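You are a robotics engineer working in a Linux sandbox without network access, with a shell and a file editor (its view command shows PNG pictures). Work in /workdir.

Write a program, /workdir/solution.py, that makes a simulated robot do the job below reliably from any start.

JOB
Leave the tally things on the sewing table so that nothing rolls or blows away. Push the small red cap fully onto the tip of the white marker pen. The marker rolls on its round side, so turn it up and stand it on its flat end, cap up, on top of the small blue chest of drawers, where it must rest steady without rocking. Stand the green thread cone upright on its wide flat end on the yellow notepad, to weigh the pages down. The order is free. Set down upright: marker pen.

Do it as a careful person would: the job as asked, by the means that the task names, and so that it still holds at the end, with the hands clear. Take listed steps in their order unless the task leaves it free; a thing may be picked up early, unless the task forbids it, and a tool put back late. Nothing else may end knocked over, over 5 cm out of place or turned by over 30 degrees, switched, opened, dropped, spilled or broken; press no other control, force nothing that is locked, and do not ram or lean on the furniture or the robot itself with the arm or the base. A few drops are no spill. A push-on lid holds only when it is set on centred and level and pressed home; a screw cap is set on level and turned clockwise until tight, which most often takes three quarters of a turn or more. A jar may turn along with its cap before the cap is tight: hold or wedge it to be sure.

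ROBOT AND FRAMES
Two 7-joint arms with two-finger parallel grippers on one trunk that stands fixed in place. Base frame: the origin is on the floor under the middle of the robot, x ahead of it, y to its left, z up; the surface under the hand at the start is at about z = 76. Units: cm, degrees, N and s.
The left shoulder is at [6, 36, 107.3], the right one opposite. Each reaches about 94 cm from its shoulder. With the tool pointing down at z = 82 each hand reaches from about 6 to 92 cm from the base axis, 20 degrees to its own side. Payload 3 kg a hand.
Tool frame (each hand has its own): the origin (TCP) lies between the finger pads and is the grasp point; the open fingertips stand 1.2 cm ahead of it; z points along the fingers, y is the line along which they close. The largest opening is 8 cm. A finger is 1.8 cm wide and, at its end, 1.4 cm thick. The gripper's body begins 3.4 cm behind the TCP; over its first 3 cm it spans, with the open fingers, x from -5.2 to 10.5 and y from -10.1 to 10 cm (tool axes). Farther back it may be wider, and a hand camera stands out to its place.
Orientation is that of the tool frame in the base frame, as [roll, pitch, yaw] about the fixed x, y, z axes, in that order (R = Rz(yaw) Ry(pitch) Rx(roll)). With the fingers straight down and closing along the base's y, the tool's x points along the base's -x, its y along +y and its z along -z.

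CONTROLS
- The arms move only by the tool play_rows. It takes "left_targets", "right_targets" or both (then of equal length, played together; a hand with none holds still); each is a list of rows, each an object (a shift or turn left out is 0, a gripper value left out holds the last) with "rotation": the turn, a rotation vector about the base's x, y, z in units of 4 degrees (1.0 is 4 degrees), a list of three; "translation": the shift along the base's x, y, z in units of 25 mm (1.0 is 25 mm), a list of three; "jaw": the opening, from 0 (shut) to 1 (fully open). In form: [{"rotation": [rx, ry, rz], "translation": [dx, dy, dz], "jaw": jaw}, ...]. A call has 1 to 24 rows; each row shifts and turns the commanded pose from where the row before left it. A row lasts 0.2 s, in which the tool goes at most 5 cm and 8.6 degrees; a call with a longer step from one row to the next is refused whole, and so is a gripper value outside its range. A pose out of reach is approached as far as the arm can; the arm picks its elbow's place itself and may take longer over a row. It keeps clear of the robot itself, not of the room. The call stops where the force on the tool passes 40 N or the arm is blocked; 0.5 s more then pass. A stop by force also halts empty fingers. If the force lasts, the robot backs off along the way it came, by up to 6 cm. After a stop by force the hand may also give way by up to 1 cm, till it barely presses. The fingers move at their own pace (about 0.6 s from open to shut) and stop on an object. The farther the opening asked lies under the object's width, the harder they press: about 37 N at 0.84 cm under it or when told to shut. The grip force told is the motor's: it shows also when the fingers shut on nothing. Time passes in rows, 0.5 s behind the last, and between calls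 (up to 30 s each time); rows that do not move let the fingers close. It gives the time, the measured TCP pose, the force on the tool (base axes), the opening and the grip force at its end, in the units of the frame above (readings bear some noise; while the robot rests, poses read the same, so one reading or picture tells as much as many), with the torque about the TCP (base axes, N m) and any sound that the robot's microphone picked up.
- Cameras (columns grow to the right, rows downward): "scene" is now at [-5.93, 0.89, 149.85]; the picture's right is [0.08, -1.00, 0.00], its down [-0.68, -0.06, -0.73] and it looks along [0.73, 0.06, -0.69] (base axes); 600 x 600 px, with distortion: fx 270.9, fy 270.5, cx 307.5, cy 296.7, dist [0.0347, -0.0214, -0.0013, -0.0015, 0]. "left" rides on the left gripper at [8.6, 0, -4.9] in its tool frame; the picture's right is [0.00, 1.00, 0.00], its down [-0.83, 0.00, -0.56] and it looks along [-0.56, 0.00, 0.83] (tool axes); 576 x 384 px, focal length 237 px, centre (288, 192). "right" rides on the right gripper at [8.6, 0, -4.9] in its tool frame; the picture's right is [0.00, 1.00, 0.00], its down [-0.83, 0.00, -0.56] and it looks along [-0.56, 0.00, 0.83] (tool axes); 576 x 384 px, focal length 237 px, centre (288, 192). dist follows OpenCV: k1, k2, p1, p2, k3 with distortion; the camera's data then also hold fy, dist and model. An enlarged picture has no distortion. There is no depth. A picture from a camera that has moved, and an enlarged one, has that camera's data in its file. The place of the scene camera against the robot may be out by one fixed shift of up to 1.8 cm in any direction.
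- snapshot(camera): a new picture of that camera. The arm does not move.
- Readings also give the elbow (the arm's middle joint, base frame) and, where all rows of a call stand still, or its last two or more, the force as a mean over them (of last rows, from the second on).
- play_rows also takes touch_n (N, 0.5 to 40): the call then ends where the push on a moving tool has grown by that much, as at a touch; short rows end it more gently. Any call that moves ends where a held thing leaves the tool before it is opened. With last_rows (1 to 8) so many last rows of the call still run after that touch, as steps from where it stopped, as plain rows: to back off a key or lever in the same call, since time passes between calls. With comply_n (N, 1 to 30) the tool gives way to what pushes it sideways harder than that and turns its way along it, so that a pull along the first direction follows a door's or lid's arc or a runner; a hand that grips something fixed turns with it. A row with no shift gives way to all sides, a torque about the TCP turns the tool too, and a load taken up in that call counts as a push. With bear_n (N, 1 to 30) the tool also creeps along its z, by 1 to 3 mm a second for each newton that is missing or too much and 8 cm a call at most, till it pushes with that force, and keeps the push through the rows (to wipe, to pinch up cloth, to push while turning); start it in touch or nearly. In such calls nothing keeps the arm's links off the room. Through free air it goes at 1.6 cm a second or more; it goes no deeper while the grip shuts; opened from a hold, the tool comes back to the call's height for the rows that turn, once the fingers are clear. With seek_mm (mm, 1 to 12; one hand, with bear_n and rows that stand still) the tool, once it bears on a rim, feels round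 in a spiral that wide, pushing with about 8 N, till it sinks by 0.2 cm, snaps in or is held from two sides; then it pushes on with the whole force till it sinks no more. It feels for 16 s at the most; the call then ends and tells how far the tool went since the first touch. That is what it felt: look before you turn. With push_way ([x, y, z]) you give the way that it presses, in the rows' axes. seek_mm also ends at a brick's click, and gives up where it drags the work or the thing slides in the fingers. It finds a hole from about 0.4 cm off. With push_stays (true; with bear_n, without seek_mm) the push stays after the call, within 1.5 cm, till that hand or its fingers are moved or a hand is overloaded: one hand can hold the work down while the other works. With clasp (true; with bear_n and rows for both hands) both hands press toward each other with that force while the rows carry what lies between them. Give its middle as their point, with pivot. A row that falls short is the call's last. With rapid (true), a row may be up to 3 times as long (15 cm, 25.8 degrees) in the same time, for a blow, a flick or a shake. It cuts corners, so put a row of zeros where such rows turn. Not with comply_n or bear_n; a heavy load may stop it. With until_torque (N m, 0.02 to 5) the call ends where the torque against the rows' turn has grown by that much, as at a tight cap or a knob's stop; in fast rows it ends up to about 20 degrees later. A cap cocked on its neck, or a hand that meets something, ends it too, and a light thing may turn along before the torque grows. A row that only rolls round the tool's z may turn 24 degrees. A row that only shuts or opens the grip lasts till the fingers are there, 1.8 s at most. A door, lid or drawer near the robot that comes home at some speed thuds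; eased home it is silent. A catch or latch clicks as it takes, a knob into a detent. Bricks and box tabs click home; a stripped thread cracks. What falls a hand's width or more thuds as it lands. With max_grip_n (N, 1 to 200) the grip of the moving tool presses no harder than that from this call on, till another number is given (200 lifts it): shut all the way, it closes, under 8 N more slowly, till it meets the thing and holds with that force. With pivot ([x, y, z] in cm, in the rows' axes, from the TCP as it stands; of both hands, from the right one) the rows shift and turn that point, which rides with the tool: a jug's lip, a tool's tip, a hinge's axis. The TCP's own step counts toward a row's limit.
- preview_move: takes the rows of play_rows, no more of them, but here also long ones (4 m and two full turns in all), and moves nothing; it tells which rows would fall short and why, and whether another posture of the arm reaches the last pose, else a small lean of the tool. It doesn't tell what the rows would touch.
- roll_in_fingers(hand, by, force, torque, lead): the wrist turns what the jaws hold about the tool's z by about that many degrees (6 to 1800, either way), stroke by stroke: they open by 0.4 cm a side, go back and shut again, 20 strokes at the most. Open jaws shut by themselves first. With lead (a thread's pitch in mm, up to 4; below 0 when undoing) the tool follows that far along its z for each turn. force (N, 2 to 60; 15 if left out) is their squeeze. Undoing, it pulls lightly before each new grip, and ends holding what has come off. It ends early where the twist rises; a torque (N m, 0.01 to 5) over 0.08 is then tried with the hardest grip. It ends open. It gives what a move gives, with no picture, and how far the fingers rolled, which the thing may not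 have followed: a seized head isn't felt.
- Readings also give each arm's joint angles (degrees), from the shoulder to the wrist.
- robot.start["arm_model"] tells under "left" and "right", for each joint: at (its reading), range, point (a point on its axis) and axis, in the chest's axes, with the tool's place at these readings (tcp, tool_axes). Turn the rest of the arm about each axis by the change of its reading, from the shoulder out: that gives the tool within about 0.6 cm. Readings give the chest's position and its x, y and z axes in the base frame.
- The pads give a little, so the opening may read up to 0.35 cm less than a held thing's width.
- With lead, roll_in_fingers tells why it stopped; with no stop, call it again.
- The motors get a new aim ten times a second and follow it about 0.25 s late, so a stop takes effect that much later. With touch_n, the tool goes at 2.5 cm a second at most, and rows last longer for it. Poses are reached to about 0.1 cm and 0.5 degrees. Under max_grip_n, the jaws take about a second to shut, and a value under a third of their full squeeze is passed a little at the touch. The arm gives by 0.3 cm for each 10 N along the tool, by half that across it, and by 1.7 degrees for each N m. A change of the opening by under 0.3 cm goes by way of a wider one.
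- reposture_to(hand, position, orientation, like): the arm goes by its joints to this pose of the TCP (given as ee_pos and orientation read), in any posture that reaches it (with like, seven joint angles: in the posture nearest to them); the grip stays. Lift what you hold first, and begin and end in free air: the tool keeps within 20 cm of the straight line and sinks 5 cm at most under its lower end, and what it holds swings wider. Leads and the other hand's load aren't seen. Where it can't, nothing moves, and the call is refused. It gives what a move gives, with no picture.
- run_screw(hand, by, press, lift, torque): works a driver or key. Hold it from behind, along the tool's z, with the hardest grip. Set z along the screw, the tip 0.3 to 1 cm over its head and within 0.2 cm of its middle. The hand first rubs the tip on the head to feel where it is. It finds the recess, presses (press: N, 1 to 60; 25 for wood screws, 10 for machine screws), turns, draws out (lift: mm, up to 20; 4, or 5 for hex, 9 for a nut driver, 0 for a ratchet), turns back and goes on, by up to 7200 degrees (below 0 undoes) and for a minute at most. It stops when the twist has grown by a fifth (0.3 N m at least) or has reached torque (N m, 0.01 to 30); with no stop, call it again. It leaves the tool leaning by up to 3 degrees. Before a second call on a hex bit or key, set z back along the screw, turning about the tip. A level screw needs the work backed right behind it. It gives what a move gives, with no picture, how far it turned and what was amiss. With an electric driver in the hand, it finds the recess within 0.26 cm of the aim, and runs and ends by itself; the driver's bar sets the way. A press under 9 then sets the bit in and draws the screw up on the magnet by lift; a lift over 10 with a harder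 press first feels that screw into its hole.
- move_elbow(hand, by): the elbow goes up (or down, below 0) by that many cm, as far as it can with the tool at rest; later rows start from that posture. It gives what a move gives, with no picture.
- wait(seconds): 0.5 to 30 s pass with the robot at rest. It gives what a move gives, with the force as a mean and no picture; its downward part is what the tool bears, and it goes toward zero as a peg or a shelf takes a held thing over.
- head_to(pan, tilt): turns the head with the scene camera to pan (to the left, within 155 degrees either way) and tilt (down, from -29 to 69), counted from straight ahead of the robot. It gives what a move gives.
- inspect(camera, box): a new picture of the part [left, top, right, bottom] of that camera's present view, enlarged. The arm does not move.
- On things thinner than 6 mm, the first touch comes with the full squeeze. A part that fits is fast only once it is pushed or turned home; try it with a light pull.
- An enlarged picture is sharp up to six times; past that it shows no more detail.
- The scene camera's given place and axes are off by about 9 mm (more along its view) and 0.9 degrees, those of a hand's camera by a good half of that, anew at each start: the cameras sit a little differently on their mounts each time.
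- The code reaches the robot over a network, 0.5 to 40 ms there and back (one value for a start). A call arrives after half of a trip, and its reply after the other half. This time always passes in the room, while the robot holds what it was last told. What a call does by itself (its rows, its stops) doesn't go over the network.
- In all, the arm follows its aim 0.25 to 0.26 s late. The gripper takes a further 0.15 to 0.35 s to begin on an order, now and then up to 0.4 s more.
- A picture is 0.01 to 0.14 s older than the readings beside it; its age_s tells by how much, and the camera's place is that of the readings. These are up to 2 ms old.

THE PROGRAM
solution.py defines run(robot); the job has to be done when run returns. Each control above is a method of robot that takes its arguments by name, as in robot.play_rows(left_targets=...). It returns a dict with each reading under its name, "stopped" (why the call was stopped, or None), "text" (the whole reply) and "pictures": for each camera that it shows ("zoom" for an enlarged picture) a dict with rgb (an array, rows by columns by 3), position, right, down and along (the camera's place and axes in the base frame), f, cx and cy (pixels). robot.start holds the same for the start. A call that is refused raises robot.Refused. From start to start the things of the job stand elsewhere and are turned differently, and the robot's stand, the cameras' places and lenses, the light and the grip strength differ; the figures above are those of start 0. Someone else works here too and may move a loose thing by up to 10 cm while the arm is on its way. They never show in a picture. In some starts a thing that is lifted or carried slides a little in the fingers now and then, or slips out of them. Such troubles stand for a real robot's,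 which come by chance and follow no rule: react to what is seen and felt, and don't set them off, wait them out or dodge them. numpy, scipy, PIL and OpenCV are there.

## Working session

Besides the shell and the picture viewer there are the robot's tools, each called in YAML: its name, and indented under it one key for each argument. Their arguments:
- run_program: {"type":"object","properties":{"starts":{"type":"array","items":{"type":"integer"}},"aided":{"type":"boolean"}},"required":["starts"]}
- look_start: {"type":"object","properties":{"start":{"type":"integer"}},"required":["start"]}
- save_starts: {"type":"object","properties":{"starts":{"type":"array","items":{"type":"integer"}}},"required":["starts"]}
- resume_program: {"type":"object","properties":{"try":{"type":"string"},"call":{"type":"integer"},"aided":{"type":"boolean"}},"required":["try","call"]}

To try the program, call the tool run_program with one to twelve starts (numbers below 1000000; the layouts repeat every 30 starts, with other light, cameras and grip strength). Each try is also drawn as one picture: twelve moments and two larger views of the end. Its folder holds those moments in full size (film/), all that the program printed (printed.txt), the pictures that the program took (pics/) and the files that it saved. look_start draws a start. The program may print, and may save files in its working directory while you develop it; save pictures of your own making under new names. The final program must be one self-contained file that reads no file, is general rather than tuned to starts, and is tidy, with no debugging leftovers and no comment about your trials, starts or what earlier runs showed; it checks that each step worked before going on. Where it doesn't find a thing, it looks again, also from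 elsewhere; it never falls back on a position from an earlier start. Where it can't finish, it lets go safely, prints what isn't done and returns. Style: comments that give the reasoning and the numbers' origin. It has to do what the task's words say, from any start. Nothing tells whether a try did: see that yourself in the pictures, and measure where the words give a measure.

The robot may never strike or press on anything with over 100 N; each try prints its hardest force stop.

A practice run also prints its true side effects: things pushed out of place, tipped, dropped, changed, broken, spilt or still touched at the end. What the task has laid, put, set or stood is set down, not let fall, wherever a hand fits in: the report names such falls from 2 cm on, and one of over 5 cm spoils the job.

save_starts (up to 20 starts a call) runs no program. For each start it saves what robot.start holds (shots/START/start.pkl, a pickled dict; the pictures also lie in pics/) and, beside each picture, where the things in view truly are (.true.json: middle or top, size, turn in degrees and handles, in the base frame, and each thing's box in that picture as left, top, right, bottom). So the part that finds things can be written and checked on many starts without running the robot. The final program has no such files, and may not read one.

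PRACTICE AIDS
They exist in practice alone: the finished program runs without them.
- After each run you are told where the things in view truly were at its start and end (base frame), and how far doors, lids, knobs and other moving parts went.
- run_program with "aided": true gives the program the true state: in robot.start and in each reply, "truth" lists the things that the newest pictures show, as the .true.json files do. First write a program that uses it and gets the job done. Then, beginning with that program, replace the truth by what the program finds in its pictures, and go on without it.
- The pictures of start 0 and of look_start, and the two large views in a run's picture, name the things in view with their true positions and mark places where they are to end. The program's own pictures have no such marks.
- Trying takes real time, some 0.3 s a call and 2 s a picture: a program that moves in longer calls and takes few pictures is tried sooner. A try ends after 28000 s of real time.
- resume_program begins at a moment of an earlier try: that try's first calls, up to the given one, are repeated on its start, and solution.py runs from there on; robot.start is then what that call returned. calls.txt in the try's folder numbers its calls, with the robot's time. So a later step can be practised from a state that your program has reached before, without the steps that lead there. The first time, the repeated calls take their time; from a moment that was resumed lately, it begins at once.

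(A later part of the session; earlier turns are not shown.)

```bash
cd /workdir && cat dev/trace.py dev/ev.sh
```

```text
# ---- development tracing
import time as _time, builtins as _b
np.set_printoptions(precision=2, suppress=True, linewidth=200)
_INJECT = {}
_state = {"n": 0, "truth": {}, "t": 0, "f": None, "t0": _time.time()}
_N = {"chest": "small parts chest", "pad": "tally pad", "cone": "green thread cone", "cap": "marker cap", "marker": "marker pen", "capped marker": "marker pen"}
def _fmt(p): return f"{p[:3,3]} z{p[:3,2]} h{heading_of(p[:3,0]):.0f}"
def _wrap(cls, name, after):
    f = getattr(cls, name)
    def g(self, *a, **k):
        t = _time.time(); r = f(self, *a, **k); after(self, r, _time.time() - t, *a, **k); return r
    setattr(cls, name, g)
def _log(*a):
    if _state["f"]: _b.print(f"[{_state['n']} {_state['t']:.0f}s]", *a, file=_state["f"], flush=True)
def print(*a): _log("PRINT", *a)
def _tr(shape, pose):
    t = _state["truth"].get(_N[shape.name])
    if not t: return ""
    c = apply(pose, UP * (shape.length or shape.high[2]) / 2)
    return f"| err {c - t['centre']} true tilt {t.get('tilt')} yaw {t.get('yaw')}"
def _sight(s, r, dt, shape, name, wide):
    _log("sight", shape.name, name, None if r is None else f"{_fmt(s.poses[shape])} iou {r.overlap(shape, s.poses[shape]):.2f} seen {r.share_seen(shape, s.poses[shape]):.2f} {_tr(shape, s.poses[shape])}")
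_wrap(Room, "sight", _sight)
_wrap(Job, "nudge", lambda s, r, dt, *a: _log("PRINT nudged"))
_wrap(Job, "move_clear", lambda s, r, dt, *a: _log("PRINT moved clear"))
_wrap(Room, "go", lambda s, r, dt, arm, *a, **k: _log("go", arm.side, _fmt(arm.pose), np.round(arm.joints), f"{dt:.1f}s"))
_wrap(Room, "calibrate", lambda s, r, dt, arm, shape: _log("mount", s.cameras[arm.side].mount))
def _load(s, r, dt, arm, *a):
    p = arm.pose @ arm.grip; v = _state["view"]
    _log("load", arm.load.name, _fmt(arm.grip), "tilt", round(angle_between(p[:3, 2], UP), 1), "open", arm.opening, f"iou {v.overlap(arm.load, p, True):.2f}", _tr(arm.load, p))
_wrap(Room, "measure_load", _load)
_wrap(Room, "close_up", lambda s, r, dt, *a: _state.update(view=r))
def _feel(s, r, dt, goal, pace, force):
    if force == 1.5: _state["hook"].append(round(float((s.pose @ s.grip)[2, 3] - _state["job"].room.poses[MARKER][2, 3] - NECK_TOP), 2))
    elif force != 2.5 or r: _log("PRINT carry stop" if force == 2.5 else "feel", force, r, s.pose[:3, 3], "goal", goal[:3, 3], "F", s.force, np.round(s.joints))
_wrap(Arm, "feel", _feel)
def _hook(s, r, dt, *a):
    _log("PRINT hook", r, _state["hook"]); _state["hook"] = []
_wrap(Job, "hook_cap", _hook)
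_wrap(Job, "__init__", lambda s, r, dt, robot: _state.update(job=s, hook=[], drop=None, drops=0, rng=np.random.default_rng(int(abs(robot.start["pictures"]["left"]["rgb"].sum())))))
def _take(s, r, dt, shape, grasps):
    _log("PRINT take", shape.name, s.arm.side, f"grip {180 - angle_between(s.arm.grip[:3, 2], UP):.0f}", "open", s.arm.opening)
    hit = _state["rng"].random() < _INJECT.get(shape.name, 0) and _state["drops"] < 4
    _state["drop"] = _state["rng"].uniform(4, 24 if shape is CONE else 36) if hit else None
_wrap(Job, "take", _take)
def _lost(s, r, dt, *a):
    if _state.pop("lost", None):
        T = np.linalg.inv(s.table)
        _log("PRINT landed", [(sh.name, np.round(apply(T, apply(p, sh.length / 2 * UP))).tolist(), "up" if stands(p) else round(heading_of(T[:3, :3] @ p[:3, 2]))) for sh, p in s.poses.items() if sh.name == _state["what"]], "chest", np.round(apply(T, s.poses[CHEST][:3, 3])[:2]))
_wrap(Room, "find", _lost)
class _Robot:
    def __init__(s, robot): s._r = robot; s.start = robot.start; s.Refused = robot.Refused; s.note(robot.start, "start")
    def note(s, r, name):
        for t in [t for t in r.get("truth") or [] if t["name"] in _N.values()]:
            old = _state["truth"].get(t["name"])
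            held = [a.load.name for a in _state.get("arms", []) if a.load]
            if old and np.linalg.norm(np.subtract(old["centre"], t["centre"])) > 1.0 and t["name"] not in [_N[h] for h in held]:
                _log("TRUTH moved", t["name"], old["centre"], t["centre"], old.get("yaw"), t.get("yaw"), t.get("tilt"), name)
            _state["truth"][t["name"]] = t
    def __getattr__(s, name):
        f = getattr(s._r, name)
        def g(**k):
            arm = _state["job"].arm if "job" in _state else None
            if name == "play_rows" and k.get("touch_n") == 2.5 and _state["drop"] is not None:
                key = f"{arm.side}_targets"; rows = k[key]; step = 2.5 * np.linalg.norm(rows[0]["translation"])
                if step * len(rows) < _state["drop"]: _state["drop"] -= step * len(rows)
                else:
                    n = max(1, int(_state["drop"] / step)); _state["drop"] = None; _state["drops"] += 1
                    f(**{key: rows[:n]}); _state["n"] += 2
                    if arm.load is CONE:
                        ax = arm.pose[:3, 1] * _state["rng"].choice((-1, 1)); f(**{key: [{"rotation": ax.tolist()}] * 8}); _state["n"] += 1
                    f(**{key: [{"jaw": 1 if arm.load is CONE else (arm.opening + 0.5) / 8}] * 3})
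                    k = {key: [{"jaw": 0}]}; _log("PRINT injected drop")
            r = f(**k); _state["n"] += name != "preview_move"; _state["t"] = r.get("time", _state["t"]); s.note(r, name)
            if arm and arm.load and name == "play_rows" and r[f"{arm.side}_opening"] < arm.load.radius:
                _state.update(lost=True, what=arm.load.name)
                _log("PRINT lost at", np.round(apply(np.linalg.inv(_state["job"].room.table), r[f"{arm.side}_ee_pos"])), "tilt", round(angle_between(Rotation.from_euler("xyz", r[f"{arm.side}_orientation"], degrees=True).apply(arm.grip[:3, 2]), UP)))
            for l in r.get("text", "").split("\n"):
                if l.startswith("heard"): _log(l)
            if r.get("stopped") and "as much as was asked" not in r["stopped"]: _log("STOP", r["stopped"])
            return r
        return g
_wrap(Room, "__init__", lambda s, r, dt, robot: _state.update(arms=s.arms))
_run = run
def run(robot):
    _state["f"] = open("trace.txt", "w")
    _run(_Robot(robot))
    _log("END real", round(_time.time() - _state["t0"]))
_wrap(Room, "measure_lean", lambda s, r, dt, arm, spot: _log("PRINT lean", round(angle_between((arm.pose @ arm.grip)[:3, 2], UP), 1), "foot", (arm.pose @ arm.grip)[:3, 3] - spot))
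_wrap(Arm, "read", lambda s, r, dt, reply: setattr(s, "force", np.array(reply[f"{s.side}_force"])))
def _tilt(s, r, dt, shape, onward):
    if shape is CAP and _INJECT.get("tilt"):
        a = _INJECT["tilt"] * _state["rng"].choice((-1, 1)); _log("PRINT injected tilt", a)
        s.arm.grip = turned(s.arm.grip, (0, a, 0), apply(s.arm.grip, UP))
_wrap(Job, "pick", _tilt)
#!/bin/bash
# short event list of the runs from a number on
cd /workdir/runs; for d in $(ls -d */ | awk -F_ -v a=$1 -v b=${2:-9999} '$1>=a && $1<=b'); do echo "== $d"; grep -E "PRINT|TRUTH|STOP|END" $d/trace.txt | grep -v "held thing left" | sed -E 's/ +/ /g; s/\[ /[/g; s/ \]/]/g; s/PRINT //; s/Trying again: /! /; s/\.0\b//g' | cut -c1-${W:-150}; done
```

```bash
cd /workdir && awk 'length > 120 {print FILENAME": "FNR": "length}' src/*.py; python3 -m pyflakes --version 2>&1; nproc; cat dev/ed.py; ls runs | tail -20
```

```text
src/d_room.py: 123: 125
src/d_room.py: 283: 123
src/e_job.py: 63: 123
python3.13: No module named pyflakes
2
def sub(path, old, new):
    s=open(path).read(); assert s.count(old)==1,(path,old,s.count(old)); open(path,'w').write(s.replace(old,new))
def between(path, a, b, new):
    s=open(path).read(); assert s.count(a)==1,(a,s.count(a)); i=s.index(a); j=s.index(b,i) if b else len(s); open(path,'w').write(s[:i]+new+s[j:])
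A,B,C,D,E=['/workdir/src/'+f for f in ('a_head.py','b_vision.py','c_motion.py','d_room.py','e_job.py')]
026_start53
026_start54
027_start47
027_start50
027_start53
027_start54
028_start60
028_start61
028_start62
028_start63
028_start64
028_start65
028_start66
028_start67
033_start108
033_start48
033_start63
033_start64
033_start78
033_start93
```

run_program:
  starts: [317,318,320,321,323,324,325,327,328,329,314,311]

```text
start 317: the program ran to its end; ended at 247 s after 191 calls; force stops 0; side effects: none; picture: runs/034_start317/film.png
truly, at the start (base frame, cm): marker pen middle [61.9, 30.9, 76.9], turned 124.0 degrees; small parts chest middle [76.6, 11.4, 82.1], turned -14.0 degrees; green thread cone middle [70.6, -32.1, 82.0], turned 46.0 degrees; tally pad middle [92.9, -29.4, 76.4], turned -93.0 degrees; handwheel middle [88.3, 19.5, 96.2], turned to 0.0 degrees (shut 0.0, open 360.0); marker cap middle [58.0, 19.8, 78.3], turned 180.0 degrees; bobbin winder latch middle [93.3, 16.9, 102.0], turned to -35.0 degrees (shut -35.0, open 10.0); red thread cone middle [73.5, -4.0, 89.0], turned 180.0 degrees; bobbin winder spindle middle [96.5, 17.4, 101.4], turned to 0.0 degrees (shut 0.0, open 360.0); stitch length dial middle [96.5, 25.6, 92.8], turned to -15.0 degrees (shut -105.0, open 105.0); reverse lever middle [96.3, 26.0, 86.8], turned to -0.0 degrees (shut 0.0, open 25.0)
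truly, at the end (base frame, cm): marker pen middle [76.6, 11.4, 94.3], turned -93.0 degrees; small parts chest middle [76.6, 11.4, 82.1], turned -14.0 degrees; green thread cone middle [92.1, -29.3, 82.8], turned 66.0 degrees; tally pad middle [92.9, -29.4, 76.4], turned -93.0 degrees
truly, parts that move: handwheel turns from 0 (shut) to 360 (open) degrees: 0 at the start, 0 to 0 on the way, 0 at the end; bobbin winder latch turns from -35 (shut) to 10 (open) degrees: -35 at the start, -35 to -35 on the way, -35 at the end; bobbin winder spindle turns from 0 (shut) to 360 (open) degrees: 0 at the start, 0 to 0 on the way, 0 at the end; stitch length dial turns from -105 (shut) to 105 (open) degrees: -15 at the start, -15 to -15 on the way, -15 at the end; reverse lever turns from 0 (shut) to 25 (open) degrees: -0 at the start, -0 to -0 on the way, -0 at the end; upper parts drawer slides from 0 (shut) to 110 (open) mm: 0 at the start, 0 to 0 on the way, 0 at the end; speed dial turns from -90 (shut) to 90 (open) degrees: 0 at the start, 0 to 0 on the way, 0 at the end; needle lamp switch turns from -40 (shut) to 40 (open) degrees: -40 at the start, -40 to -40 on the way, -40 at the end

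start 318: the program ran to its end; ended at 243 s after 180 calls; force stops 0; side effects: none; picture: runs/034_start318/film.png
truly, at the start (base frame, cm): marker pen middle [61.9, 30.9, 76.9], turned 124.0 degrees; small parts chest middle [81.8, 18.2, 82.1], turned -87.0 degrees; green thread cone middle [59.0, -28.0, 82.0], turned 91.0 degrees; tally pad middle [79.0, -21.3, 76.4], turned 1.0 degrees; marker cap middle [58.0, 19.8, 78.3], turned 180.0 degrees; red thread cone middle [73.5, -4.0, 89.0], turned 180.0 degrees; handwheel middle [88.3, 19.5, 96.2], turned to 0.0 degrees (shut 0.0, open 360.0); upper parts drawer middle [81.8, 17.4, 83.7], slid to 0.0 (shut 0.0, open 11.0); bobbin winder latch middle [93.3, 16.9, 102.0], turned to -35.0 degrees (shut -35.0, open 10.0); lower parts drawer middle [81.8, 17.4, 77.9], slid to 0.0 (shut 0.0, open 11.0); stitch length dial middle [96.5, 25.6, 92.8], turned to -15.0 degrees (shut -105.0, open 105.0); reverse lever middle [96.3, 26.0, 86.8], turned to -0.0 degrees (shut 0.0, open 25.0)
truly, at the end (base frame, cm): marker pen middle [79.1, 19.9, 94.3], turned -98.0 degrees; small parts chest middle [81.8, 18.2, 82.1], turned -87.0 degrees; green thread cone middle [79.3, -22.3, 82.8], turned 121.0 degrees; tally pad middle [79.0, -21.3, 76.4], turned 1.0 degrees
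truly, parts that move: handwheel turns from 0 (shut) to 360 (open) degrees: 0 at the start, 0 to 0 on the way, 0 at the end; upper parts drawer slides from 0 (shut) to 110 (open) mm: 0 at the start, 0 to 0 on the way, 0 at the end; bobbin winder latch turns from -35 (shut) to 10 (open) degrees: -35 at the start, -35 to -35 on the way, -35 at the end; lower parts drawer slides from 0 (shut) to 110 (open) mm: 0 at the start, 0 to 0 on the way, 0 at the end; stitch length dial turns from -105 (shut) to 105 (open) degrees: -15 at the start, -15 to -15 on the way, -15 at the end; reverse lever turns from 0 (shut) to 25 (open) degrees: -0 at the start, -0 to -0 on the way, -0 at the end; speed dial turns from -90 (shut) to 90 (open) degrees: 0 at the start, 0 to 0 on the way, 0 at the end; bobbin winder spindle turns from 0 (shut) to 360 (open) degrees: 0 at the start, 0 to 0 on the way, 0 at the end

start 320: the program ran to its end; ended at 239 s after 177 calls; force stops 0; side effects: none; picture: runs/034_start320/film.png
truly, at the start (base frame, cm): marker pen middle [61.8, 35.9, 76.9], turned 124.0 degrees; small parts chest middle [79.1, 14.9, 82.1], turned 84.0 degrees; green thread cone middle [56.1, -12.8, 82.0], turned -30.0 degrees; tally pad middle [92.0, -22.2, 76.4], turned -85.0 degrees; marker cap middle [58.0, 24.8, 78.3], turned -180.0 degrees; red thread cone middle [73.5, 1.0, 89.0], turned -180.0 degrees; upper parts drawer middle [79.2, 15.6, 83.7], slid to 0.0 (shut 0.0, open 11.0); handwheel middle [88.3, 24.5, 96.2], turned to 0.0 degrees (shut 0.0, open 360.0)
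truly, at the end (base frame, cm): marker pen middle [77.6, 15.0, 94.3], turned -72.0 degrees; small parts chest middle [79.1, 14.9, 82.1], turned 84.0 degrees; green thread cone middle [91.8, -22.4, 82.8], turned -38.0 degrees; tally pad middle [92.0, -22.2, 76.4], turned -85.0 degrees
truly, parts that move: upper parts drawer slides from 0 (shut) to 110 (open) mm: 0 at the start, 0 to 0 on the way, 0 at the end; handwheel turns from 0 (shut) to 360 (open) degrees: 0 at the start, 0 to 0 on the way, 0 at the end; lower parts drawer slides from 0 (shut) to 110 (open) mm: 0 at the start, 0 to 0 on the way, 0 at the end; stitch length dial turns from -105 (shut) to 105 (open) degrees: -15 at the start, -15 to -15 on the way, -15 at the end; reverse lever turns from 0 (shut) to 25 (open) degrees: -0 at the start, -0 to -0 on the way, -0 at the end; bobbin winder latch turns from -35 (shut) to 10 (open) degrees: -35 at the start, -35 to -35 on the way, -35 at the end; needle lamp switch turns from -40 (shut) to 40 (open) degrees: -40 at the start, -40 to -40 on the way, -40 at the end; bobbin winder spindle turns from 0 (shut) to 360 (open) degrees: 0 at the start, 0 to 0 on the way, 0 at the end

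start 321: the program ran to its end; ended at 264 s after 207 calls; force stops 0; side effects: none; picture: runs/034_start321/film.png
truly, at the start (base frame, cm): marker pen middle [61.9, 30.9, 76.9], turned 124.0 degrees; small parts chest middle [79.3, 12.4, 82.1], turned 120.0 degrees; green thread cone middle [59.4, -34.6, 82.0], turned -171.0 degrees; tally pad middle [81.4, -25.8, 76.4], turned -86.0 degrees; red thread cone middle [73.5, -4.0, 89.0], turned 180.0 degrees; marker cap middle [58.0, 19.8, 78.3], turned 180.0 degrees; upper parts drawer middle [78.9, 13.0, 83.7], slid to 0.0 (shut 0.0, open 11.0); handwheel middle [88.3, 19.5, 96.2], turned to 0.0 degrees (shut 0.0, open 360.0)
truly, at the end (base frame, cm): marker pen middle [76.3, 13.1, 94.3], turned -96.0 degrees; small parts chest middle [79.3, 12.4, 82.1], turned 120.0 degrees; green thread cone middle [80.8, -25.9, 82.8], turned -166.0 degrees; tally pad middle [81.4, -25.8, 76.4], turned -86.0 degrees
truly, parts that move: upper parts drawer slides from 0 (shut) to 110 (open) mm: 0 at the start, 0 to 0 on the way, 0 at the end; handwheel turns from 0 (shut) to 360 (open) degrees: 0 at the start, 0 to 0 on the way, 0 at the end; lower parts drawer slides from 0 (shut) to 110 (open) mm: 0 at the start, 0 to 0 on the way, 0 at the end; bobbin winder latch turns from -35 (shut) to 10 (open) degrees: -35 at the start, -35 to -35 on the way, -35 at the end; speed dial turns from -90 (shut) to 90 (open) degrees: 0 at the start, 0 to 0 on the way, 0 at the end; stitch length dial turns from -105 (shut) to 105 (open) degrees: -15 at the start, -15 to -15 on the way, -15 at the end; reverse lever turns from 0 (shut) to 25 (open) degrees: -0 at the start, -0 to -0 on the way, -0 at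 the end; bobbin winder spindle turns from 0 (shut) to 360 (open) degrees: 0 at the start, 0 to 0 on the way, 0 at the end

start 323: the program ran to its end; ended at 222 s after 167 calls; force stops 0; side effects: none; picture: runs/034_start323/film.png
truly, at the start (base frame, cm): marker pen middle [66.9, 25.9, 76.9], turned 124.0 degrees; small parts chest middle [82.0, 7.5, 82.1], turned -53.0 degrees; green thread cone middle [64.0, -31.4, 82.0], turned 22.0 degrees; tally pad middle [85.9, -34.0, 76.4], turned 87.0 degrees; marker cap middle [63.0, 14.8, 78.3], turned 180.0 degrees; handwheel middle [93.3, 14.5, 96.2], turned to 0.0 degrees (shut 0.0, open 360.0); bobbin winder latch middle [98.3, 11.8, 102.0], turned to -35.0 degrees (shut -35.0, open 10.0); red thread cone middle [78.5, -9.0, 89.0], turned 180.0 degrees; stitch length dial middle [101.5, 20.6, 92.8], turned to -15.0 degrees (shut -105.0, open 105.0); reverse lever middle [101.3, 21.0, 86.8], turned to -0.0 degrees (shut 0.0, open 25.0)
truly, at the end (base frame, cm): marker pen middle [82.6, 7.4, 94.3], turned -79.0 degrees; small parts chest middle [82.0, 7.5, 82.1], turned -53.0 degrees; green thread cone middle [87.1, -34.1, 82.8], turned 24.0 degrees; tally pad middle [85.9, -34.0, 76.4], turned 87.0 degrees
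truly, parts that move: handwheel turns from 0 (shut) to 360 (open) degrees: 0 at the start, 0 to 0 on the way, 0 at the end; bobbin winder latch turns from -35 (shut) to 10 (open) degrees: -35 at the start, -35 to -35 on the way, -35 at the end; stitch length dial turns from -105 (shut) to 105 (open) degrees: -15 at the start, -15 to -15 on the way, -15 at the end; reverse lever turns from 0 (shut) to 25 (open) degrees: -0 at the start, -0 to -0 on the way, -0 at the end; lower parts drawer slides from 0 (shut) to 110 (open) mm: 0 at the start, 0 to 0 on the way, 0 at the end; bobbin winder spindle turns from 0 (shut) to 360 (open) degrees: 0 at the start, 0 to 0 on the way, 0 at the end; upper parts drawer slides from 0 (shut) to 110 (open) mm: 0 at the start, 0 to 0 on the way, 0 at the end; needle lamp switch turns from -40 (shut) to 40 (open) degrees: -40 at the start, -40 to -40 on the way, -40 at the end

start 324: the program ran to its end; ended at 218 s after 168 calls; force stops 0; side effects: none; picture: runs/034_start324/film.png
truly, at the start (base frame, cm): marker pen middle [61.9, 30.9, 76.9], turned 124.0 degrees; small parts chest middle [81.3, 24.4, 82.1], turned 153.0 degrees; green thread cone middle [57.0, -34.8, 82.0], turned -105.0 degrees; tally pad middle [77.0, -24.8, 76.4], turned -16.0 degrees; red thread cone middle [73.5, -4.0, 89.0], turned 180.0 degrees; marker cap middle [58.0, 19.8, 78.3], turned 180.0 degrees; upper parts drawer middle [80.7, 24.7, 83.7], slid to 0.0 (shut 0.0, open 11.0)
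truly, at the end (base frame, cm): marker pen middle [80.4, 26.2, 94.3], turned -109.0 degrees; small parts chest middle [81.3, 24.4, 82.1], turned 153.0 degrees; green thread cone middle [77.2, -25.6, 82.8], turned -64.0 degrees; tally pad middle [77.0, -24.8, 76.4], turned -16.0 degrees
truly, parts that move: upper parts drawer slides from 0 (shut) to 110 (open) mm: 0 at the start, 0 to 0 on the way, 0 at the end; lower parts drawer slides from 0 (shut) to 110 (open) mm: 0 at the start, 0 to 0 on the way, 0 at the end; handwheel turns from 0 (shut) to 360 (open) degrees: 0 at the start, 0 to 0 on the way, 0 at the end; bobbin winder latch turns from -35 (shut) to 10 (open) degrees: -35 at the start, -35 to -35 on the way, -35 at the end; speed dial turns from -90 (shut) to 90 (open) degrees: 0 at the start, 0 to 0 on the way, 0 at the end; stitch length dial turns from -105 (shut) to 105 (open) degrees: -15 at the start, -15 to -15 on the way, -15 at the end; reverse lever turns from 0 (shut) to 25 (open) degrees: -0 at the start, -0 to -0 on the way, -0 at the end; needle lamp switch turns from -40 (shut) to 40 (open) degrees: -40 at the start, -40 to -40 on the way, -40 at the end

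start 325: the program ran to its end; ended at 234 s after 169 calls; force stops 0; side effects: none; picture: runs/034_start325/film.png
truly, at the start (base frame, cm): marker pen middle [66.8, 30.9, 76.9], turned 124.0 degrees; small parts chest middle [85.1, 29.2, 82.1], turned -170.0 degrees; green thread cone middle [62.2, -28.8, 82.0], turned -103.0 degrees; tally pad middle [83.0, -26.0, 76.4], turned -90.0 degrees; red thread cone middle [78.5, -4.0, 89.0], turned -180.0 degrees; marker cap middle [63.0, 19.8, 78.3], turned -180.0 degrees
truly, at the end (base frame, cm): marker pen middle [84.5, 29.4, 94.3], turned -120.0 degrees; small parts chest middle [85.1, 29.2, 82.1], turned -170.0 degrees; green thread cone middle [82.3, -25.9, 82.8], turned -112.0 degrees; tally pad middle [83.0, -26.0, 76.4], turned -90.0 degrees
truly, parts that move: upper parts drawer slides from 0 (shut) to 110 (open) mm: 0 at the start, 0 to 0 on the way, 0 at the end; lower parts drawer slides from 0 (shut) to 110 (open) mm: 0 at the start, 0 to 0 on the way, 0 at the end; handwheel turns from 0 (shut) to 360 (open) degrees: 0 at the start, 0 to 0 on the way, 0 at the end; bobbin winder latch turns from -35 (shut) to 10 (open) degrees: -35 at the start, -35 to -35 on the way, -35 at the end; stitch length dial turns from -105 (shut) to 105 (open) degrees: -15 at the start, -15 to -15 on the way, -15 at the end; reverse lever turns from 0 (shut) to 25 (open) degrees: -0 at the start, -0 to -0 on the way, -0 at the end; speed dial turns from -90 (shut) to 90 (open) degrees: 0 at the start, 0 to 0 on the way, 0 at the end; bobbin winder spindle turns from 0 (shut) to 360 (open) degrees: 0 at the start, 0 to 0 on the way, 0 at the end

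start 327: the program ran to its end; ended at 243 s after 182 calls; force stops 0; side effects: none; picture: runs/034_start327/film.png
truly, at the start (base frame, cm): marker pen middle [61.8, 30.9, 76.9], turned 124.0 degrees; small parts chest middle [78.4, 25.6, 82.1], turned -90.0 degrees; green thread cone middle [62.3, -14.0, 82.0], turned -25.0 degrees; tally pad middle [79.9, -20.4, 76.4], turned 3.0 degrees; red thread cone middle [73.5, -4.0, 89.0], turned -180.0 degrees; marker cap middle [58.0, 19.8, 78.3], turned -180.0 degrees; upper parts drawer middle [78.4, 24.9, 83.7], slid to 0.0 (shut 0.0, open 11.0); handwheel middle [88.3, 19.5, 96.2], turned to 0.0 degrees (shut 0.0, open 360.0); lower parts drawer middle [78.4, 24.9, 77.9], slid to 0.0 (shut 0.0, open 11.0); bobbin winder latch middle [93.3, 16.9, 102.0], turned to -35.0 degrees (shut -35.0, open 10.0)
truly, at the end (base frame, cm): marker pen middle [78.5, 26.8, 94.3], turned -98.0 degrees; small parts chest middle [78.4, 25.6, 82.1], turned -90.0 degrees; green thread cone middle [74.1, -18.8, 82.8], turned -34.0 degrees; tally pad middle [79.9, -20.4, 76.4], turned 3.0 degrees
truly, parts that move: upper parts drawer slides from 0 (shut) to 110 (open) mm: 0 at the start, 0 to 0 on the way, 0 at the end; handwheel turns from 0 (shut) to 360 (open) degrees: 0 at the start, 0 to 0 on the way, 0 at the end; lower parts drawer slides from 0 (shut) to 110 (open) mm: 0 at the start, 0 to 0 on the way, 0 at the end; bobbin winder latch turns from -35 (shut) to 10 (open) degrees: -35 at the start, -35 to -35 on the way, -35 at the end; speed dial turns from -90 (shut) to 90 (open) degrees: 0 at the start, 0 to 0 on the way, 0 at the end; stitch length dial turns from -105 (shut) to 105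 (open) degrees: -15 at the start, -15 to -15 on the way, -15 at the end; reverse lever turns from 0 (shut) to 25 (open) degrees: -0 at the start, -0 to -0 on the way, -0 at the end; bobbin winder spindle turns from 0 (shut) to 360 (open) degrees: 0 at the start, 0 to 0 on the way, 0 at the end

start 328: the program ran to its end; ended at 221 s after 160 calls; force stops 0; side effects: none; picture: runs/034_start328/film.png
truly, at the start (base frame, cm): marker pen middle [61.9, 30.9, 76.9], turned 124.0 degrees; small parts chest middle [77.3, 14.7, 82.1], turned -88.0 degrees; green thread cone middle [55.8, -32.6, 82.0], turned -38.0 degrees; tally pad middle [73.4, -26.1, 76.4], turned -176.0 degrees; marker cap middle [58.0, 19.8, 78.3], turned 180.0 degrees; upper parts drawer middle [77.3, 13.9, 83.7], slid to 0.0 (shut 0.0, open 11.0); handwheel middle [88.3, 19.5, 96.2], turned to 0.0 degrees (shut 0.0, open 360.0); lower parts drawer middle [77.3, 13.9, 77.9], slid to 0.0 (shut 0.0, open 11.0); bobbin winder latch middle [93.3, 16.9, 102.0], turned to -35.0 degrees (shut -35.0, open 10.0); red thread cone middle [73.5, -4.0, 89.0], turned 180.0 degrees; stitch length dial middle [96.5, 25.6, 92.8], turned to -15.0 degrees (shut -105.0, open 105.0); reverse lever middle [96.3, 26.0, 86.8], turned to -0.0 degrees (shut 0.0, open 25.0)
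truly, at the end (base frame, cm): marker pen middle [75.8, 15.8, 94.3], turned -89.0 degrees; small parts chest middle [77.3, 14.7, 82.1], turned -88.0 degrees; green thread cone middle [73.9, -25.1, 82.8], turned 2.0 degrees; tally pad middle [73.4, -26.1, 76.4], turned -176.0 degrees
truly, parts that move: upper parts drawer slides from 0 (shut) to 110 (open) mm: 0 at the start, 0 to 0 on the way, 0 at the end; handwheel turns from 0 (shut) to 360 (open) degrees: 0 at the start, 0 to 0 on the way, 0 at the end; lower parts drawer slides from 0 (shut) to 110 (open) mm: 0 at the start, 0 to 0 on the way, 0 at the end; bobbin winder latch turns from -35 (shut) to 10 (open) degrees: -35 at the start, -35 to -35 on the way, -35 at the end; stitch length dial turns from -105 (shut) to 105 (open) degrees: -15 at the start, -15 to -15 on the way, -15 at the end; reverse lever turns from 0 (shut) to 25 (open) degrees: -0 at the start, -0 to -0 on the way, -0 at the end; bobbin winder spindle turns from 0 (shut) to 360 (open) degrees: 0 at the start, 0 to 0 on the way, 0 at the end; speed dial turns from -90 (shut) to 90 (open) degrees: 0 at the start, 0 to 0 on the way, 0 at the end

start 329: the program ran to its end; ended at 399 s after 294 calls; force stops 0; side effects: none; picture: runs/034_start329/film.png
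truly, at the start (base frame, cm): marker pen middle [61.9, 25.9, 76.9], turned 124.0 degrees; small parts chest middle [80.5, 18.0, 82.1], turned -85.0 degrees; green thread cone middle [57.0, -36.2, 82.0], turned 29.0 degrees; tally pad middle [89.4, -31.9, 76.4], turned -6.0 degrees; marker cap middle [58.0, 14.8, 78.3], turned 180.0 degrees; upper parts drawer middle [80.6, 17.2, 83.7], slid to 0.0 (shut 0.0, open 11.0); handwheel middle [88.3, 14.5, 96.2], turned to 0.0 degrees (shut 0.0, open 360.0); lower parts drawer middle [80.6, 17.2, 77.9], slid to 0.0 (shut 0.0, open 11.0); red thread cone middle [73.5, -9.0, 89.0], turned 180.0 degrees; bobbin winder latch middle [93.3, 11.9, 102.0], turned to -35.0 degrees (shut -35.0, open 10.0); stitch length dial middle [96.5, 20.6, 92.8], turned to -15.0 degrees (shut -105.0, open 105.0); reverse lever middle [96.3, 21.0, 86.8], turned to -0.0 degrees (shut 0.0, open 25.0)
truly, at the end (base frame, cm): marker pen middle [79.6, 19.0, 94.3], turned -94.0 degrees; small parts chest middle [80.5, 18.0, 82.1], turned -85.0 degrees; green thread cone middle [87.1, -32.8, 82.8], turned 49.0 degrees; tally pad middle [89.4, -31.9, 76.4], turned -6.0 degrees
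truly, parts that move: upper parts drawer slides from 0 (shut) to 110 (open) mm: 0 at the start, 0 to 0 on the way, 0 at the end; handwheel turns from 0 (shut) to 360 (open) degrees: 0 at the start, 0 to 0 on the way, 0 at the end; lower parts drawer slides from 0 (shut) to 110 (open) mm: 0 at the start, 0 to 0 on the way, 0 at the end; bobbin winder latch turns from -35 (shut) to 10 (open) degrees: -35 at the start, -35 to -35 on the way, -35 at the end; stitch length dial turns from -105 (shut) to 105 (open) degrees: -15 at the start, -15 to -15 on the way, -15 at the end; reverse lever turns from 0 (shut) to 25 (open) degrees: -0 at the start, -0 to -0 on the way, -0 at the end; speed dial turns from -90 (shut) to 90 (open) degrees: 0 at the start, 0 to 0 on the way, 0 at the end; bobbin winder spindle turns from 0 (shut) to 360 (open) degrees: 0 at the start, 0 to 0 on the way, 0 at the end

start 314: the program ran to its end; ended at 262 s after 187 calls; force stops 0; side effects: none; picture: runs/034_start314/film.png
truly, at the start (base frame, cm): marker pen middle [18.3, 69.1, 76.9], turned 169.0 degrees; small parts chest middle [38.7, 61.9, 82.1], turned -128.0 degrees; green thread cone middle [58.3, 23.3, 82.0], turned -122.0 degrees; tally pad middle [76.5, 42.9, 76.4], turned -21.0 degrees; speed dial middle [46.2, 86.6, 103.7], turned to 0.0 degrees (shut -90.0, open 90.0); handwheel middle [45.1, 79.7, 96.2], turned to 0.0 degrees (shut 0.0, open 360.0); marker cap middle [23.5, 58.6, 78.3], turned -135.0 degrees
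truly, at the end (base frame, cm): marker pen middle [38.4, 61.7, 94.3], turned -54.0 degrees; small parts chest middle [38.7, 61.9, 82.1], turned -128.0 degrees; green thread cone middle [76.7, 41.8, 82.8], turned -105.0 degrees; tally pad middle [76.5, 42.9, 76.4], turned -21.0 degrees; marker cap middle [38.5, 61.6, 99.3], turned -138.0 degrees; red thread cone middle [51.3, 52.7, 89.0], turned -135.0 degrees; upper parts drawer middle [38.2, 61.3, 83.7], slid to 0.0 (shut 0.0, open 11.0); lower parts drawer middle [38.2, 61.3, 77.9], slid to 0.0 (shut 0.0, open 11.0); handwheel middle [45.1, 79.7, 96.2], turned to 0.0 degrees (shut 0.0, open 360.0)
truly, parts that move: speed dial turns from -90 (shut) to 90 (open) degrees: 0 at the start, 0 to 0 on the way, 0 at the end; handwheel turns from 0 (shut) to 360 (open) degrees: 0 at the start, 0 to 0 on the way, 0 at the end; upper parts drawer slides from 0 (shut) to 110 (open) mm: 0 at the start, 0 to 0 on the way, 0 at the end; lower parts drawer slides from 0 (shut) to 110 (open) mm: 0 at the start, 0 to 0 on the way, 0 at the end; stitch length dial turns from -105 (shut) to 105 (open) degrees: -15 at the start, -15 to -15 on the way, -15 at the end; bobbin winder latch turns from -35 (shut) to 10 (open) degrees: -35 at the start, -35 to -35 on the way, -35 at the end; bobbin winder spindle turns from 0 (shut) to 360 (open) degrees: 0 at the start, 0 to 0 on the way, 0 at the end; reverse lever turns from 0 (shut) to 25 (open) degrees: -0 at the start, -0 to -0 on the way, -0 at the end

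start 311: the program ran to its end; ended at 261 s after 186 calls; force stops 0; side effects: none; picture: runs/034_start311/film.png
truly, at the start (base frame, cm): marker pen middle [61.9, 35.9, 76.9], turned 124.0 degrees; small parts chest middle [74.0, 19.0, 82.1], turned 180.0 degrees; green thread cone middle [55.8, -31.6, 82.0], turned -108.0 degrees; tally pad middle [86.9, -19.5, 76.4], turned -79.0 degrees; upper parts drawer middle [73.3, 19.0, 83.7], slid to 0.0 (shut 0.0, open 11.0); marker cap middle [58.0, 24.8, 78.3], turned 180.0 degrees; handwheel middle [88.3, 24.5, 96.2], turned to 0.0 degrees (shut 0.0, open 360.0); lower parts drawer middle [73.3, 19.0, 77.9], slid to 0.0 (shut 0.0, open 11.0); red thread cone middle [73.5, 1.0, 89.0], turned 180.0 degrees; bobbin winder latch middle [93.3, 21.9, 102.0], turned to -35.0 degrees (shut -35.0, open 10.0); stitch length dial middle [96.5, 30.6, 92.8], turned to -15.0 degrees (shut -105.0, open 105.0); reverse lever middle [96.3, 31.0, 86.8], turned to -0.0 degrees (shut 0.0, open 25.0)
truly, at the end (base frame, cm): marker pen middle [73.6, 18.9, 94.3], turned 153.0 degrees; small parts chest middle [74.0, 19.0, 82.1], turned 180.0 degrees; green thread cone middle [86.1, -19.7, 82.8], turned -118.0 degrees; tally pad middle [86.9, -19.5, 76.4], turned -79.0 degrees
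truly, parts that move: upper parts drawer slides from 0 (shut) to 110 (open) mm: 0 at the start, 0 to 0 on the way, 0 at the end; handwheel turns from 0 (shut) to 360 (open) degrees: 0 at the start, 0 to 0 on the way, 0 at the end; lower parts drawer slides from 0 (shut) to 110 (open) mm: 0 at the start, 0 to 0 on the way, 0 at the end; bobbin winder latch turns from -35 (shut) to 10 (open) degrees: -35 at the start, -35 to -35 on the way, -35 at the end; stitch length dial turns from -105 (shut) to 105 (open) degrees: -15 at the start, -15 to -15 on the way, -15 at the end; reverse lever turns from 0 (shut) to 25 (open) degrees: -0 at the start, -0 to -0 on the way, -0 at the end; speed dial turns from -90 (shut) to 90 (open) degrees: 0 at the start, 0 to 0 on the way, 0 at the end; needle lamp switch turns from -40 (shut) to 40 (open) degrees: -40 at the start, -40 to -40 on the way, -40 at the end
```

```bash
cd /workdir && W=130 dev/ev.sh 34 | grep -v -E "END|take cone|take cap|take marker"
```

```text
== 034_start311/
[84 108s] ! the fingers missed the marker
[169 236s] hook True [0.37, 0.02, -0.09, -0.26, -0.48, -0.74]
[173 239s] lean 0.7 foot [0.15 -0.03 0.02]
[186 261s] Done.
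== 034_start314/
[62 85s] ! the left arm finds no free way
[164 232s] hook True [0.4, 0.06, 0.02, -0.03, -0.09, -0.37]
[168 234s] lean 0.1 foot [-0.03 0.1 0.07]
[187 262s] Done.
== 034_start317/
[122 149s] lost at [8. 20. 9.] tilt 0
[122 149s] ! the cap slipped out of the fingers
[126 154s] landed [('cap', [7, 20, 2], 'up')] chest [25. 12.]
[174 221s] hook True [0.33, -0.02, -0.12, -0.07, -0.19, -0.32]
[178 224s] lean 0.5 foot [0.11 -0.1 -0.01]
[191 247s] Done.
== 034_start318/
[32 40s] ! the cone has moved
[163 218s] hook True [0.28, -0.06, -0.19, -0.31, -0.56, -0.8]
[167 221s] lean 0.5 foot [-0.05 0.02 -0.03]
[180 243s] Done.
== 034_start320/
[32 35s] ! the cone has moved
[160 213s] hook True [0.32, -0, -0.12, -0.1, -0.26, -0.44]
[164 216s] lean 0.5 foot [0.13 -0.07 0.04]
[177 239s] Done.
== 034_start321/
[44 54s] lost at [16. -30. 13.] tilt 0
[44 54s] ! the cone slipped out of the fingers
[49 58s] landed [('cone', [12, -31, 6], 'up')] chest [27. 13.]
[59 68s] ! the cone has moved
[190 240s] hook True [0.3, -0.08, -0.18, -0.3, -0.5, -0.76]
[194 243s] lean 0.5 foot [-0.02 0.04 -0.02]
[207 264s] Done.
== 034_start323/
[150 196s] hook True [0.38, -0.05, -0.14, -0.24, -0.39, -0.63]
[154 199s] lean 1.5 foot [0.15 -0.13 0.06]
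[167 222s] Done.
== 034_start324/
[151 196s] hook True [0.3, -0.12, -0.21, -0.39, -0.51, -0.71]
[155 199s] lean 0.5 foot [-0.05 0.02 -0.11]
[168 218s] Done.
== 034_start325/
[152 207s] hook True [0.17, -0.05, -0.15, -0.24, -0.5, -0.83]
[156 210s] lean 0.7 foot [0.04 0.02 -0.01]
[169 234s] Done.
== 034_start327/
[46 52s] carry stop 2.5 True [66.68 -15.83 88.34] goal [80.25 -21.35 88.63] F [-1.3 -0.5 1.5] [26. 28. -9. 111. 21. 38. -75.]
[46 52s] ! the right arm met something on its way
[50 61s] lost at [25. -20. 15.] tilt 0
[50 61s] ! the cone slipped out of the fingers
[54 65s] landed [('cone', [23, -19, 7], 'up')] chest [27. 26.]
[81 97s] ! the marker has moved
[165 220s] hook True [0.37, -0.08, -0.15, -0.19, -0.35, -0.59]
[169 223s] lean 0.3 foot [0.1 -0.02 -0.05]
[182 243s] Done.
== 034_start328/
[143 197s] hook True [0.33, -0.04, -0.16, -0.31, -0.5, -0.8]
[147 200s] lean 0.4 foot [0. -0. -0.]
[160 221s] Done.
== 034_start329/
[125 161s] lost at [16. 22. 12.] tilt 1
[125 161s] ! the cap slipped out of the fingers
[129 165s] landed [('cap', [12, 22, 2], 'up')] chest [29. 24.]
[156 207s] moved clear
[156 207s] ! the cap was in an awkward place and had to be moved first
[184 244s] lost at [12. 28. 10.] tilt 68
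[184 244s] ! the cap slipped out of the fingers
[188 249s] landed [('cap', [11, 29, 1], 39)] chest [29. 24.]
[214 286s] moved clear
[214 286s] ! the cap was in an awkward place and had to be moved first
[251 336s] hook False [1.24]
[276 372s] hook True [0.43, 0.25, 0.15, -0.04, -0.31, -0.56]
[280 374s] lean 0.8 foot [-0.06 0.16 0.27]
[294 399s] Done.
```

View /workdir/runs/034_start329/film.png

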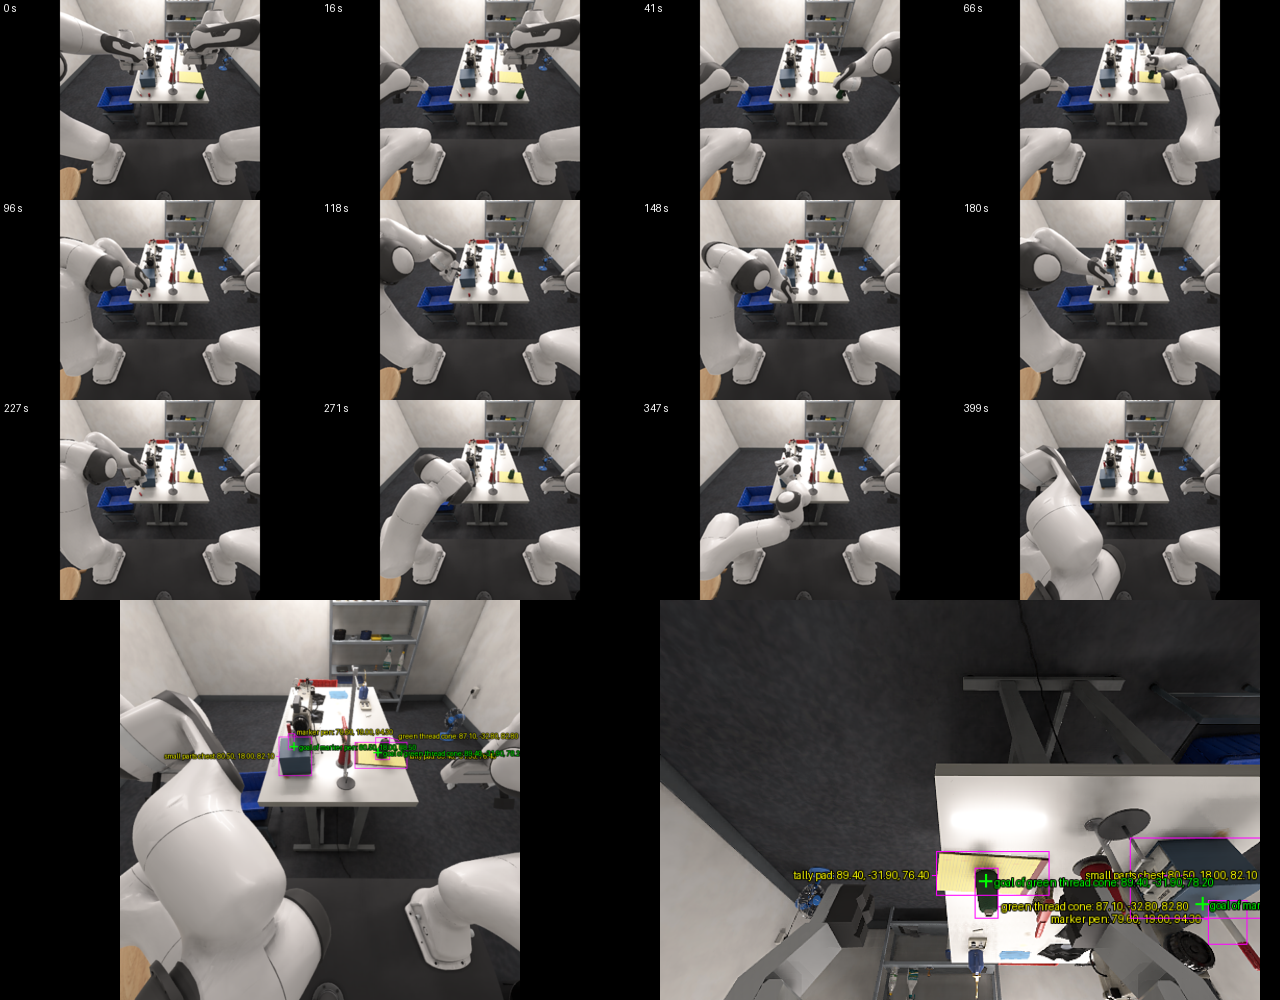

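```bash
cd /workdir && cat dev/tr.sh; echo 311; dev/tr.sh 034_start311 66 104 | cut -c1-190; echo 314; dev/tr.sh 034_start314 48 72 | cut -c1-190; echo 327; dev/tr.sh 034_start327 38 56 | cut -c1-190
```

```text
#!/bin/bash
# trace of one run between two call numbers
awk -v a=$2 -v b=$3 '{n=substr($1,2)+0} n>=a && n<=b' /workdir/runs/$1/trace.txt | sed -E 's/ +/ /g; s/\[ /[/g; s/ \]/]/g' | cut -c1-${W:-190}
311
[66 88s] sight cap left [57.92 25.27 76.] z[0. 0. 1.] h-94 iou 0.90 seen 0.97 
[66 88s] mount [-0.18 -0.12 0.83 -0.61 -0.24 0.08]
[67 92s] go left [61.44 21.97 109.03] z[0.25 -0.06 -0.97] h166 [31. -4. -16. 125. -2. 44. 2.] 3.3s
[69 92s] sight chest left [73.65 18.93 76.] z[0. 0. 1.] h180 iou 0.96 seen 1.01 
[70 94s] go left [54.4 33.89 88.23] z[0.26 -0.01 -0.97] h178 [28. 7. -23. 150. 12. 9. -9.] 1.9s
[72 94s] sight marker left [66.92 39.31 76.9] z[-0.83 -0.56 0.] h-146 iou 0.93 seen 0.99 
[74 99s] go left [60.03 35.68 85.39] z[0.2 0.01 -0.98] h-176 [23. 19. -20. 137. 18. 15. -9.] 1.7s
[76 99s] sight marker left [66.92 39.3 76.9] z[-0.83 -0.56 0.] h-146 iou 0.94 seen 1.00 
[79 100s] sight marker left [66.93 39.33 76.9] z[-0.82 -0.57 0.] h-146 iou 0.95 seen 1.00 
[81 104s] feel 4 False [61.67 35.79 78.54] goal [61.57 35.8 78.72] F [0.1 -0.8 0.9] [15. 30. -11. 131. 24. 8. -13.]
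[82 106s] feel 4 False [61.84 35.8 77.6] goal [61.82 35.82 77.55] F [0.8 0. 0.3] [13. 32. -9. 130. 25. 7. -14.]
[84 108s] PRINT Trying again: the fingers missed the marker
[85 115s] feel 8 False [61.84 35.88 92.88] goal [61.85 35.8 93.] F [0.8 0.3 -0.1] [25. 10. -24. 134. 8. 25. -1.]
[87 118s] go right [31.98 -39.93 109.93] z[0.17 0. -0.98] h180 [19. -70. -23. 165. -24. 74. 14.] 1.1s
[87 118s] mount [-0.18 -0.12 0.83 -0.61 -0.24 0.08]
[88 120s] go left [61.44 22.02 109.21] z[0.25 -0.06 -0.97] h166 [32. -4. -18. 124. -2. 45. 1.] 2.0s
[90 120s] sight chest left [73.67 18.91 76.] z[0. 0. 1.] h180 iou 0.97 seen 1.01 
[91 122s] go left [55.24 33.56 88.23] z[0.26 -0.02 -0.97] h177 [28. 8. -23. 148. 16. 10. -12.] 2.3s
[93 122s] sight marker left [75.59 37.97 76.9] z[-1. -0.08 0.] h-176 iou 0.97 seen 0.96 
[94 125s] go left [62.12 37.07 88.24] z[0.26 0.01 -0.97] h-179 [22. 17. -21. 135. 20. 15. -15.] 1.5s
[96 125s] sight marker left [75.51 37.93 76.9] z[-1. -0.08 0.] h-176 iou 0.98 seen 0.98 
[98 131s] go left [67.97 38.18 85.24] z[0.18 -0.09 -0.98] h154 [7. 28. -9. 119. 22. 25. -46.] 2.5s
[100 131s] sight marker left [75.45 37.98 76.9] z[-1. -0.08 0.] h-175 iou 0.97 seen 1.00 
[103 132s] sight marker left [75.46 37.99 76.9] z[-1. -0.08 0.] h-175 iou 0.97 seen 1.00 
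314
[48 60s] load cone [1.71 0.08 8.84] z[-0.18 -0. -0.98] h-159 tilt 0.0 open 5.19 iou 0.97 
[50 62s] load cone [1.72 0.08 8.82] z[-0.18 -0. -0.98] h-161 tilt 0.1 open 5.19 iou 0.97 
[51 75s] go left [76.74 41.81 88.79] z[0.17 0.06 -0.98] h-161 [-133. -66. 111. 93. 68. 60. -19.] 11.8s
[52 75s] sight pad left [76.05 41.92 76.] z[0. 0. 1.] h159 iou 0.99 seen 0.34 
[53 75s] load cone [1.63 0.05 8.92] z[-0.17 -0. -0.99] h-161 tilt 0.7 open 5.19 iou 0.97 
[55 76s] load cone [1.64 0.09 8.84] z[-0.17 -0. -0.99] h-159 tilt 0.2 open 5.19 iou 0.97 
[57 80s] feel 2 True [76.63 41.75 85.82] goal [76.67 41.84 84.6] F [-0.5 0.2 0.2] [-134. -68. 113. 92. 70. 59. -20.]
[61 84s] sight cone left [76.51 41.86 76.8] z[-0. 0. 1.] h-6 iou 0.94 seen 1.01 
[62 85s] go right [32.02 -40.02 109.99] z[0.17 -0. -0.99] h-180 [-5. -65. -4. 166. -3. 69. -6.] 1.2s
[62 85s] PRINT Trying again: the left arm finds no free way
[63 89s] feel 8 False [75.35 41.34 98.75] goal [75.41 41.22 98.77] F [0.3 -0.7 -0.1] [-128. -58. 103. 94. 61. 68. -17.]
[64 90s] go right [32.02 -40.02 109.98] z[0.17 -0. -0.99] h-180 [-5. -65. -4. 166. -3. 69. -6.] 1.1s
[66 97s] go left [23.07 58.17 105.93] z[-0. 0. -1.] h-168 [-69. -53. 16. 163. 13. 69. -52.] 5.9s
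[68 97s] sight cap left [23.42 58.78 76.] z[0. 0. 1.] h-44 iou 0.95 seen 0.94 
[69 100s] go left [23.53 58.8 96.32] z[-0. -0. -1.] h-128 [-76. -44. 29. 171. 25. 52. -18.] 1.9s
[71 100s] sight cap left [23.26 58.72 76.] z[0. 0. 1.] h-44 iou 0.96 seen 0.99 
327
[39 42s] feel 4 False [62.27 -14.03 86.08] goal [62.33 -14.15 86.18] F [-0.1 -0.6 0.9] [31. 25. -10. 120. 24. 30. -69.]
[40 43s] feel 4 False [62.37 -13.99 84.99] goal [62.4 -13.95 85.] F [-0.1 0.8 -0.3] [30. 27. -10. 119. 24. 30. -69.]
[42 45s] PRINT take cone right grip 10 open 5.28
[43 45s] load cone [1.49 -0.11 8.69] z[-0.17 -0. -0.99] h-117 tilt 0.0 open 5.28 iou 0.97 
[45 47s] load cone [1.56 -0.11 8.69] z[-0.18 0. -0.98] h-115 tilt 0.7 open 5.28 iou 0.97 
[46 52s] PRINT carry stop 2.5 True [66.68 -15.83 88.34] goal [80.25 -21.35 88.63] F [-1.3 -0.5 1.5] [26. 28. -9. 111. 21. 38. -75.]
[46 52s] PRINT Trying again: the right arm met something on its way
[47 53s] feel 4 False [66.87 -15.85 90.28] goal [66.68 -15.83 90.34] F [0.6 -0.6 -1.] [26. 26. -10. 110. 20. 40. -74.]
[48 55s] go right [66.81 -15.86 90.12] z[0.11 0.14 -0.99] h-128 [32. 26. -14. 113. 20. 35. -49.] 3.5s
[49 55s] load cone [1.9 -0.05 11.09] z[-0.19 0. -0.98] h-117 tilt 0.8 open 4.74 iou 0.94 
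[50 61s] PRINT lost at [25. -20. 15.] tilt 0
[50 61s] STOP stopped in row 6 (right hand): the held thing left the tool; the commanded pose is now the measured one
[50 61s] PRINT Trying again: the cone slipped out of the fingers
[51 64s] feel 8 False [76.2 -19.91 95.93] goal [76.21 -19.89 95.8] F [-0.8 -0.5 0.1] [19. 34. -10. 88. 18. 54. -69.]
[54 65s] sight cone left [74.09 -18.25 76.8] z[0. 0. 1.] h10 iou 0.94 seen 1.01 
[54 65s] PRINT landed [('cone', [23.0, -19.0, 7.0], 'up')] chest [27. 26.]
[55 68s] go left [32.06 39.95 109.96] z[0.17 0. -0.99] h180 [-4. -65. -5. 166. -4. 69. -5.] 1.6s
[56 70s] go right [69.28 -19.42 99.04] z[0.25 0.07 -0.97] h-166 [36. 18. -22. 114. 12. 36. -8.] 2.2s
```

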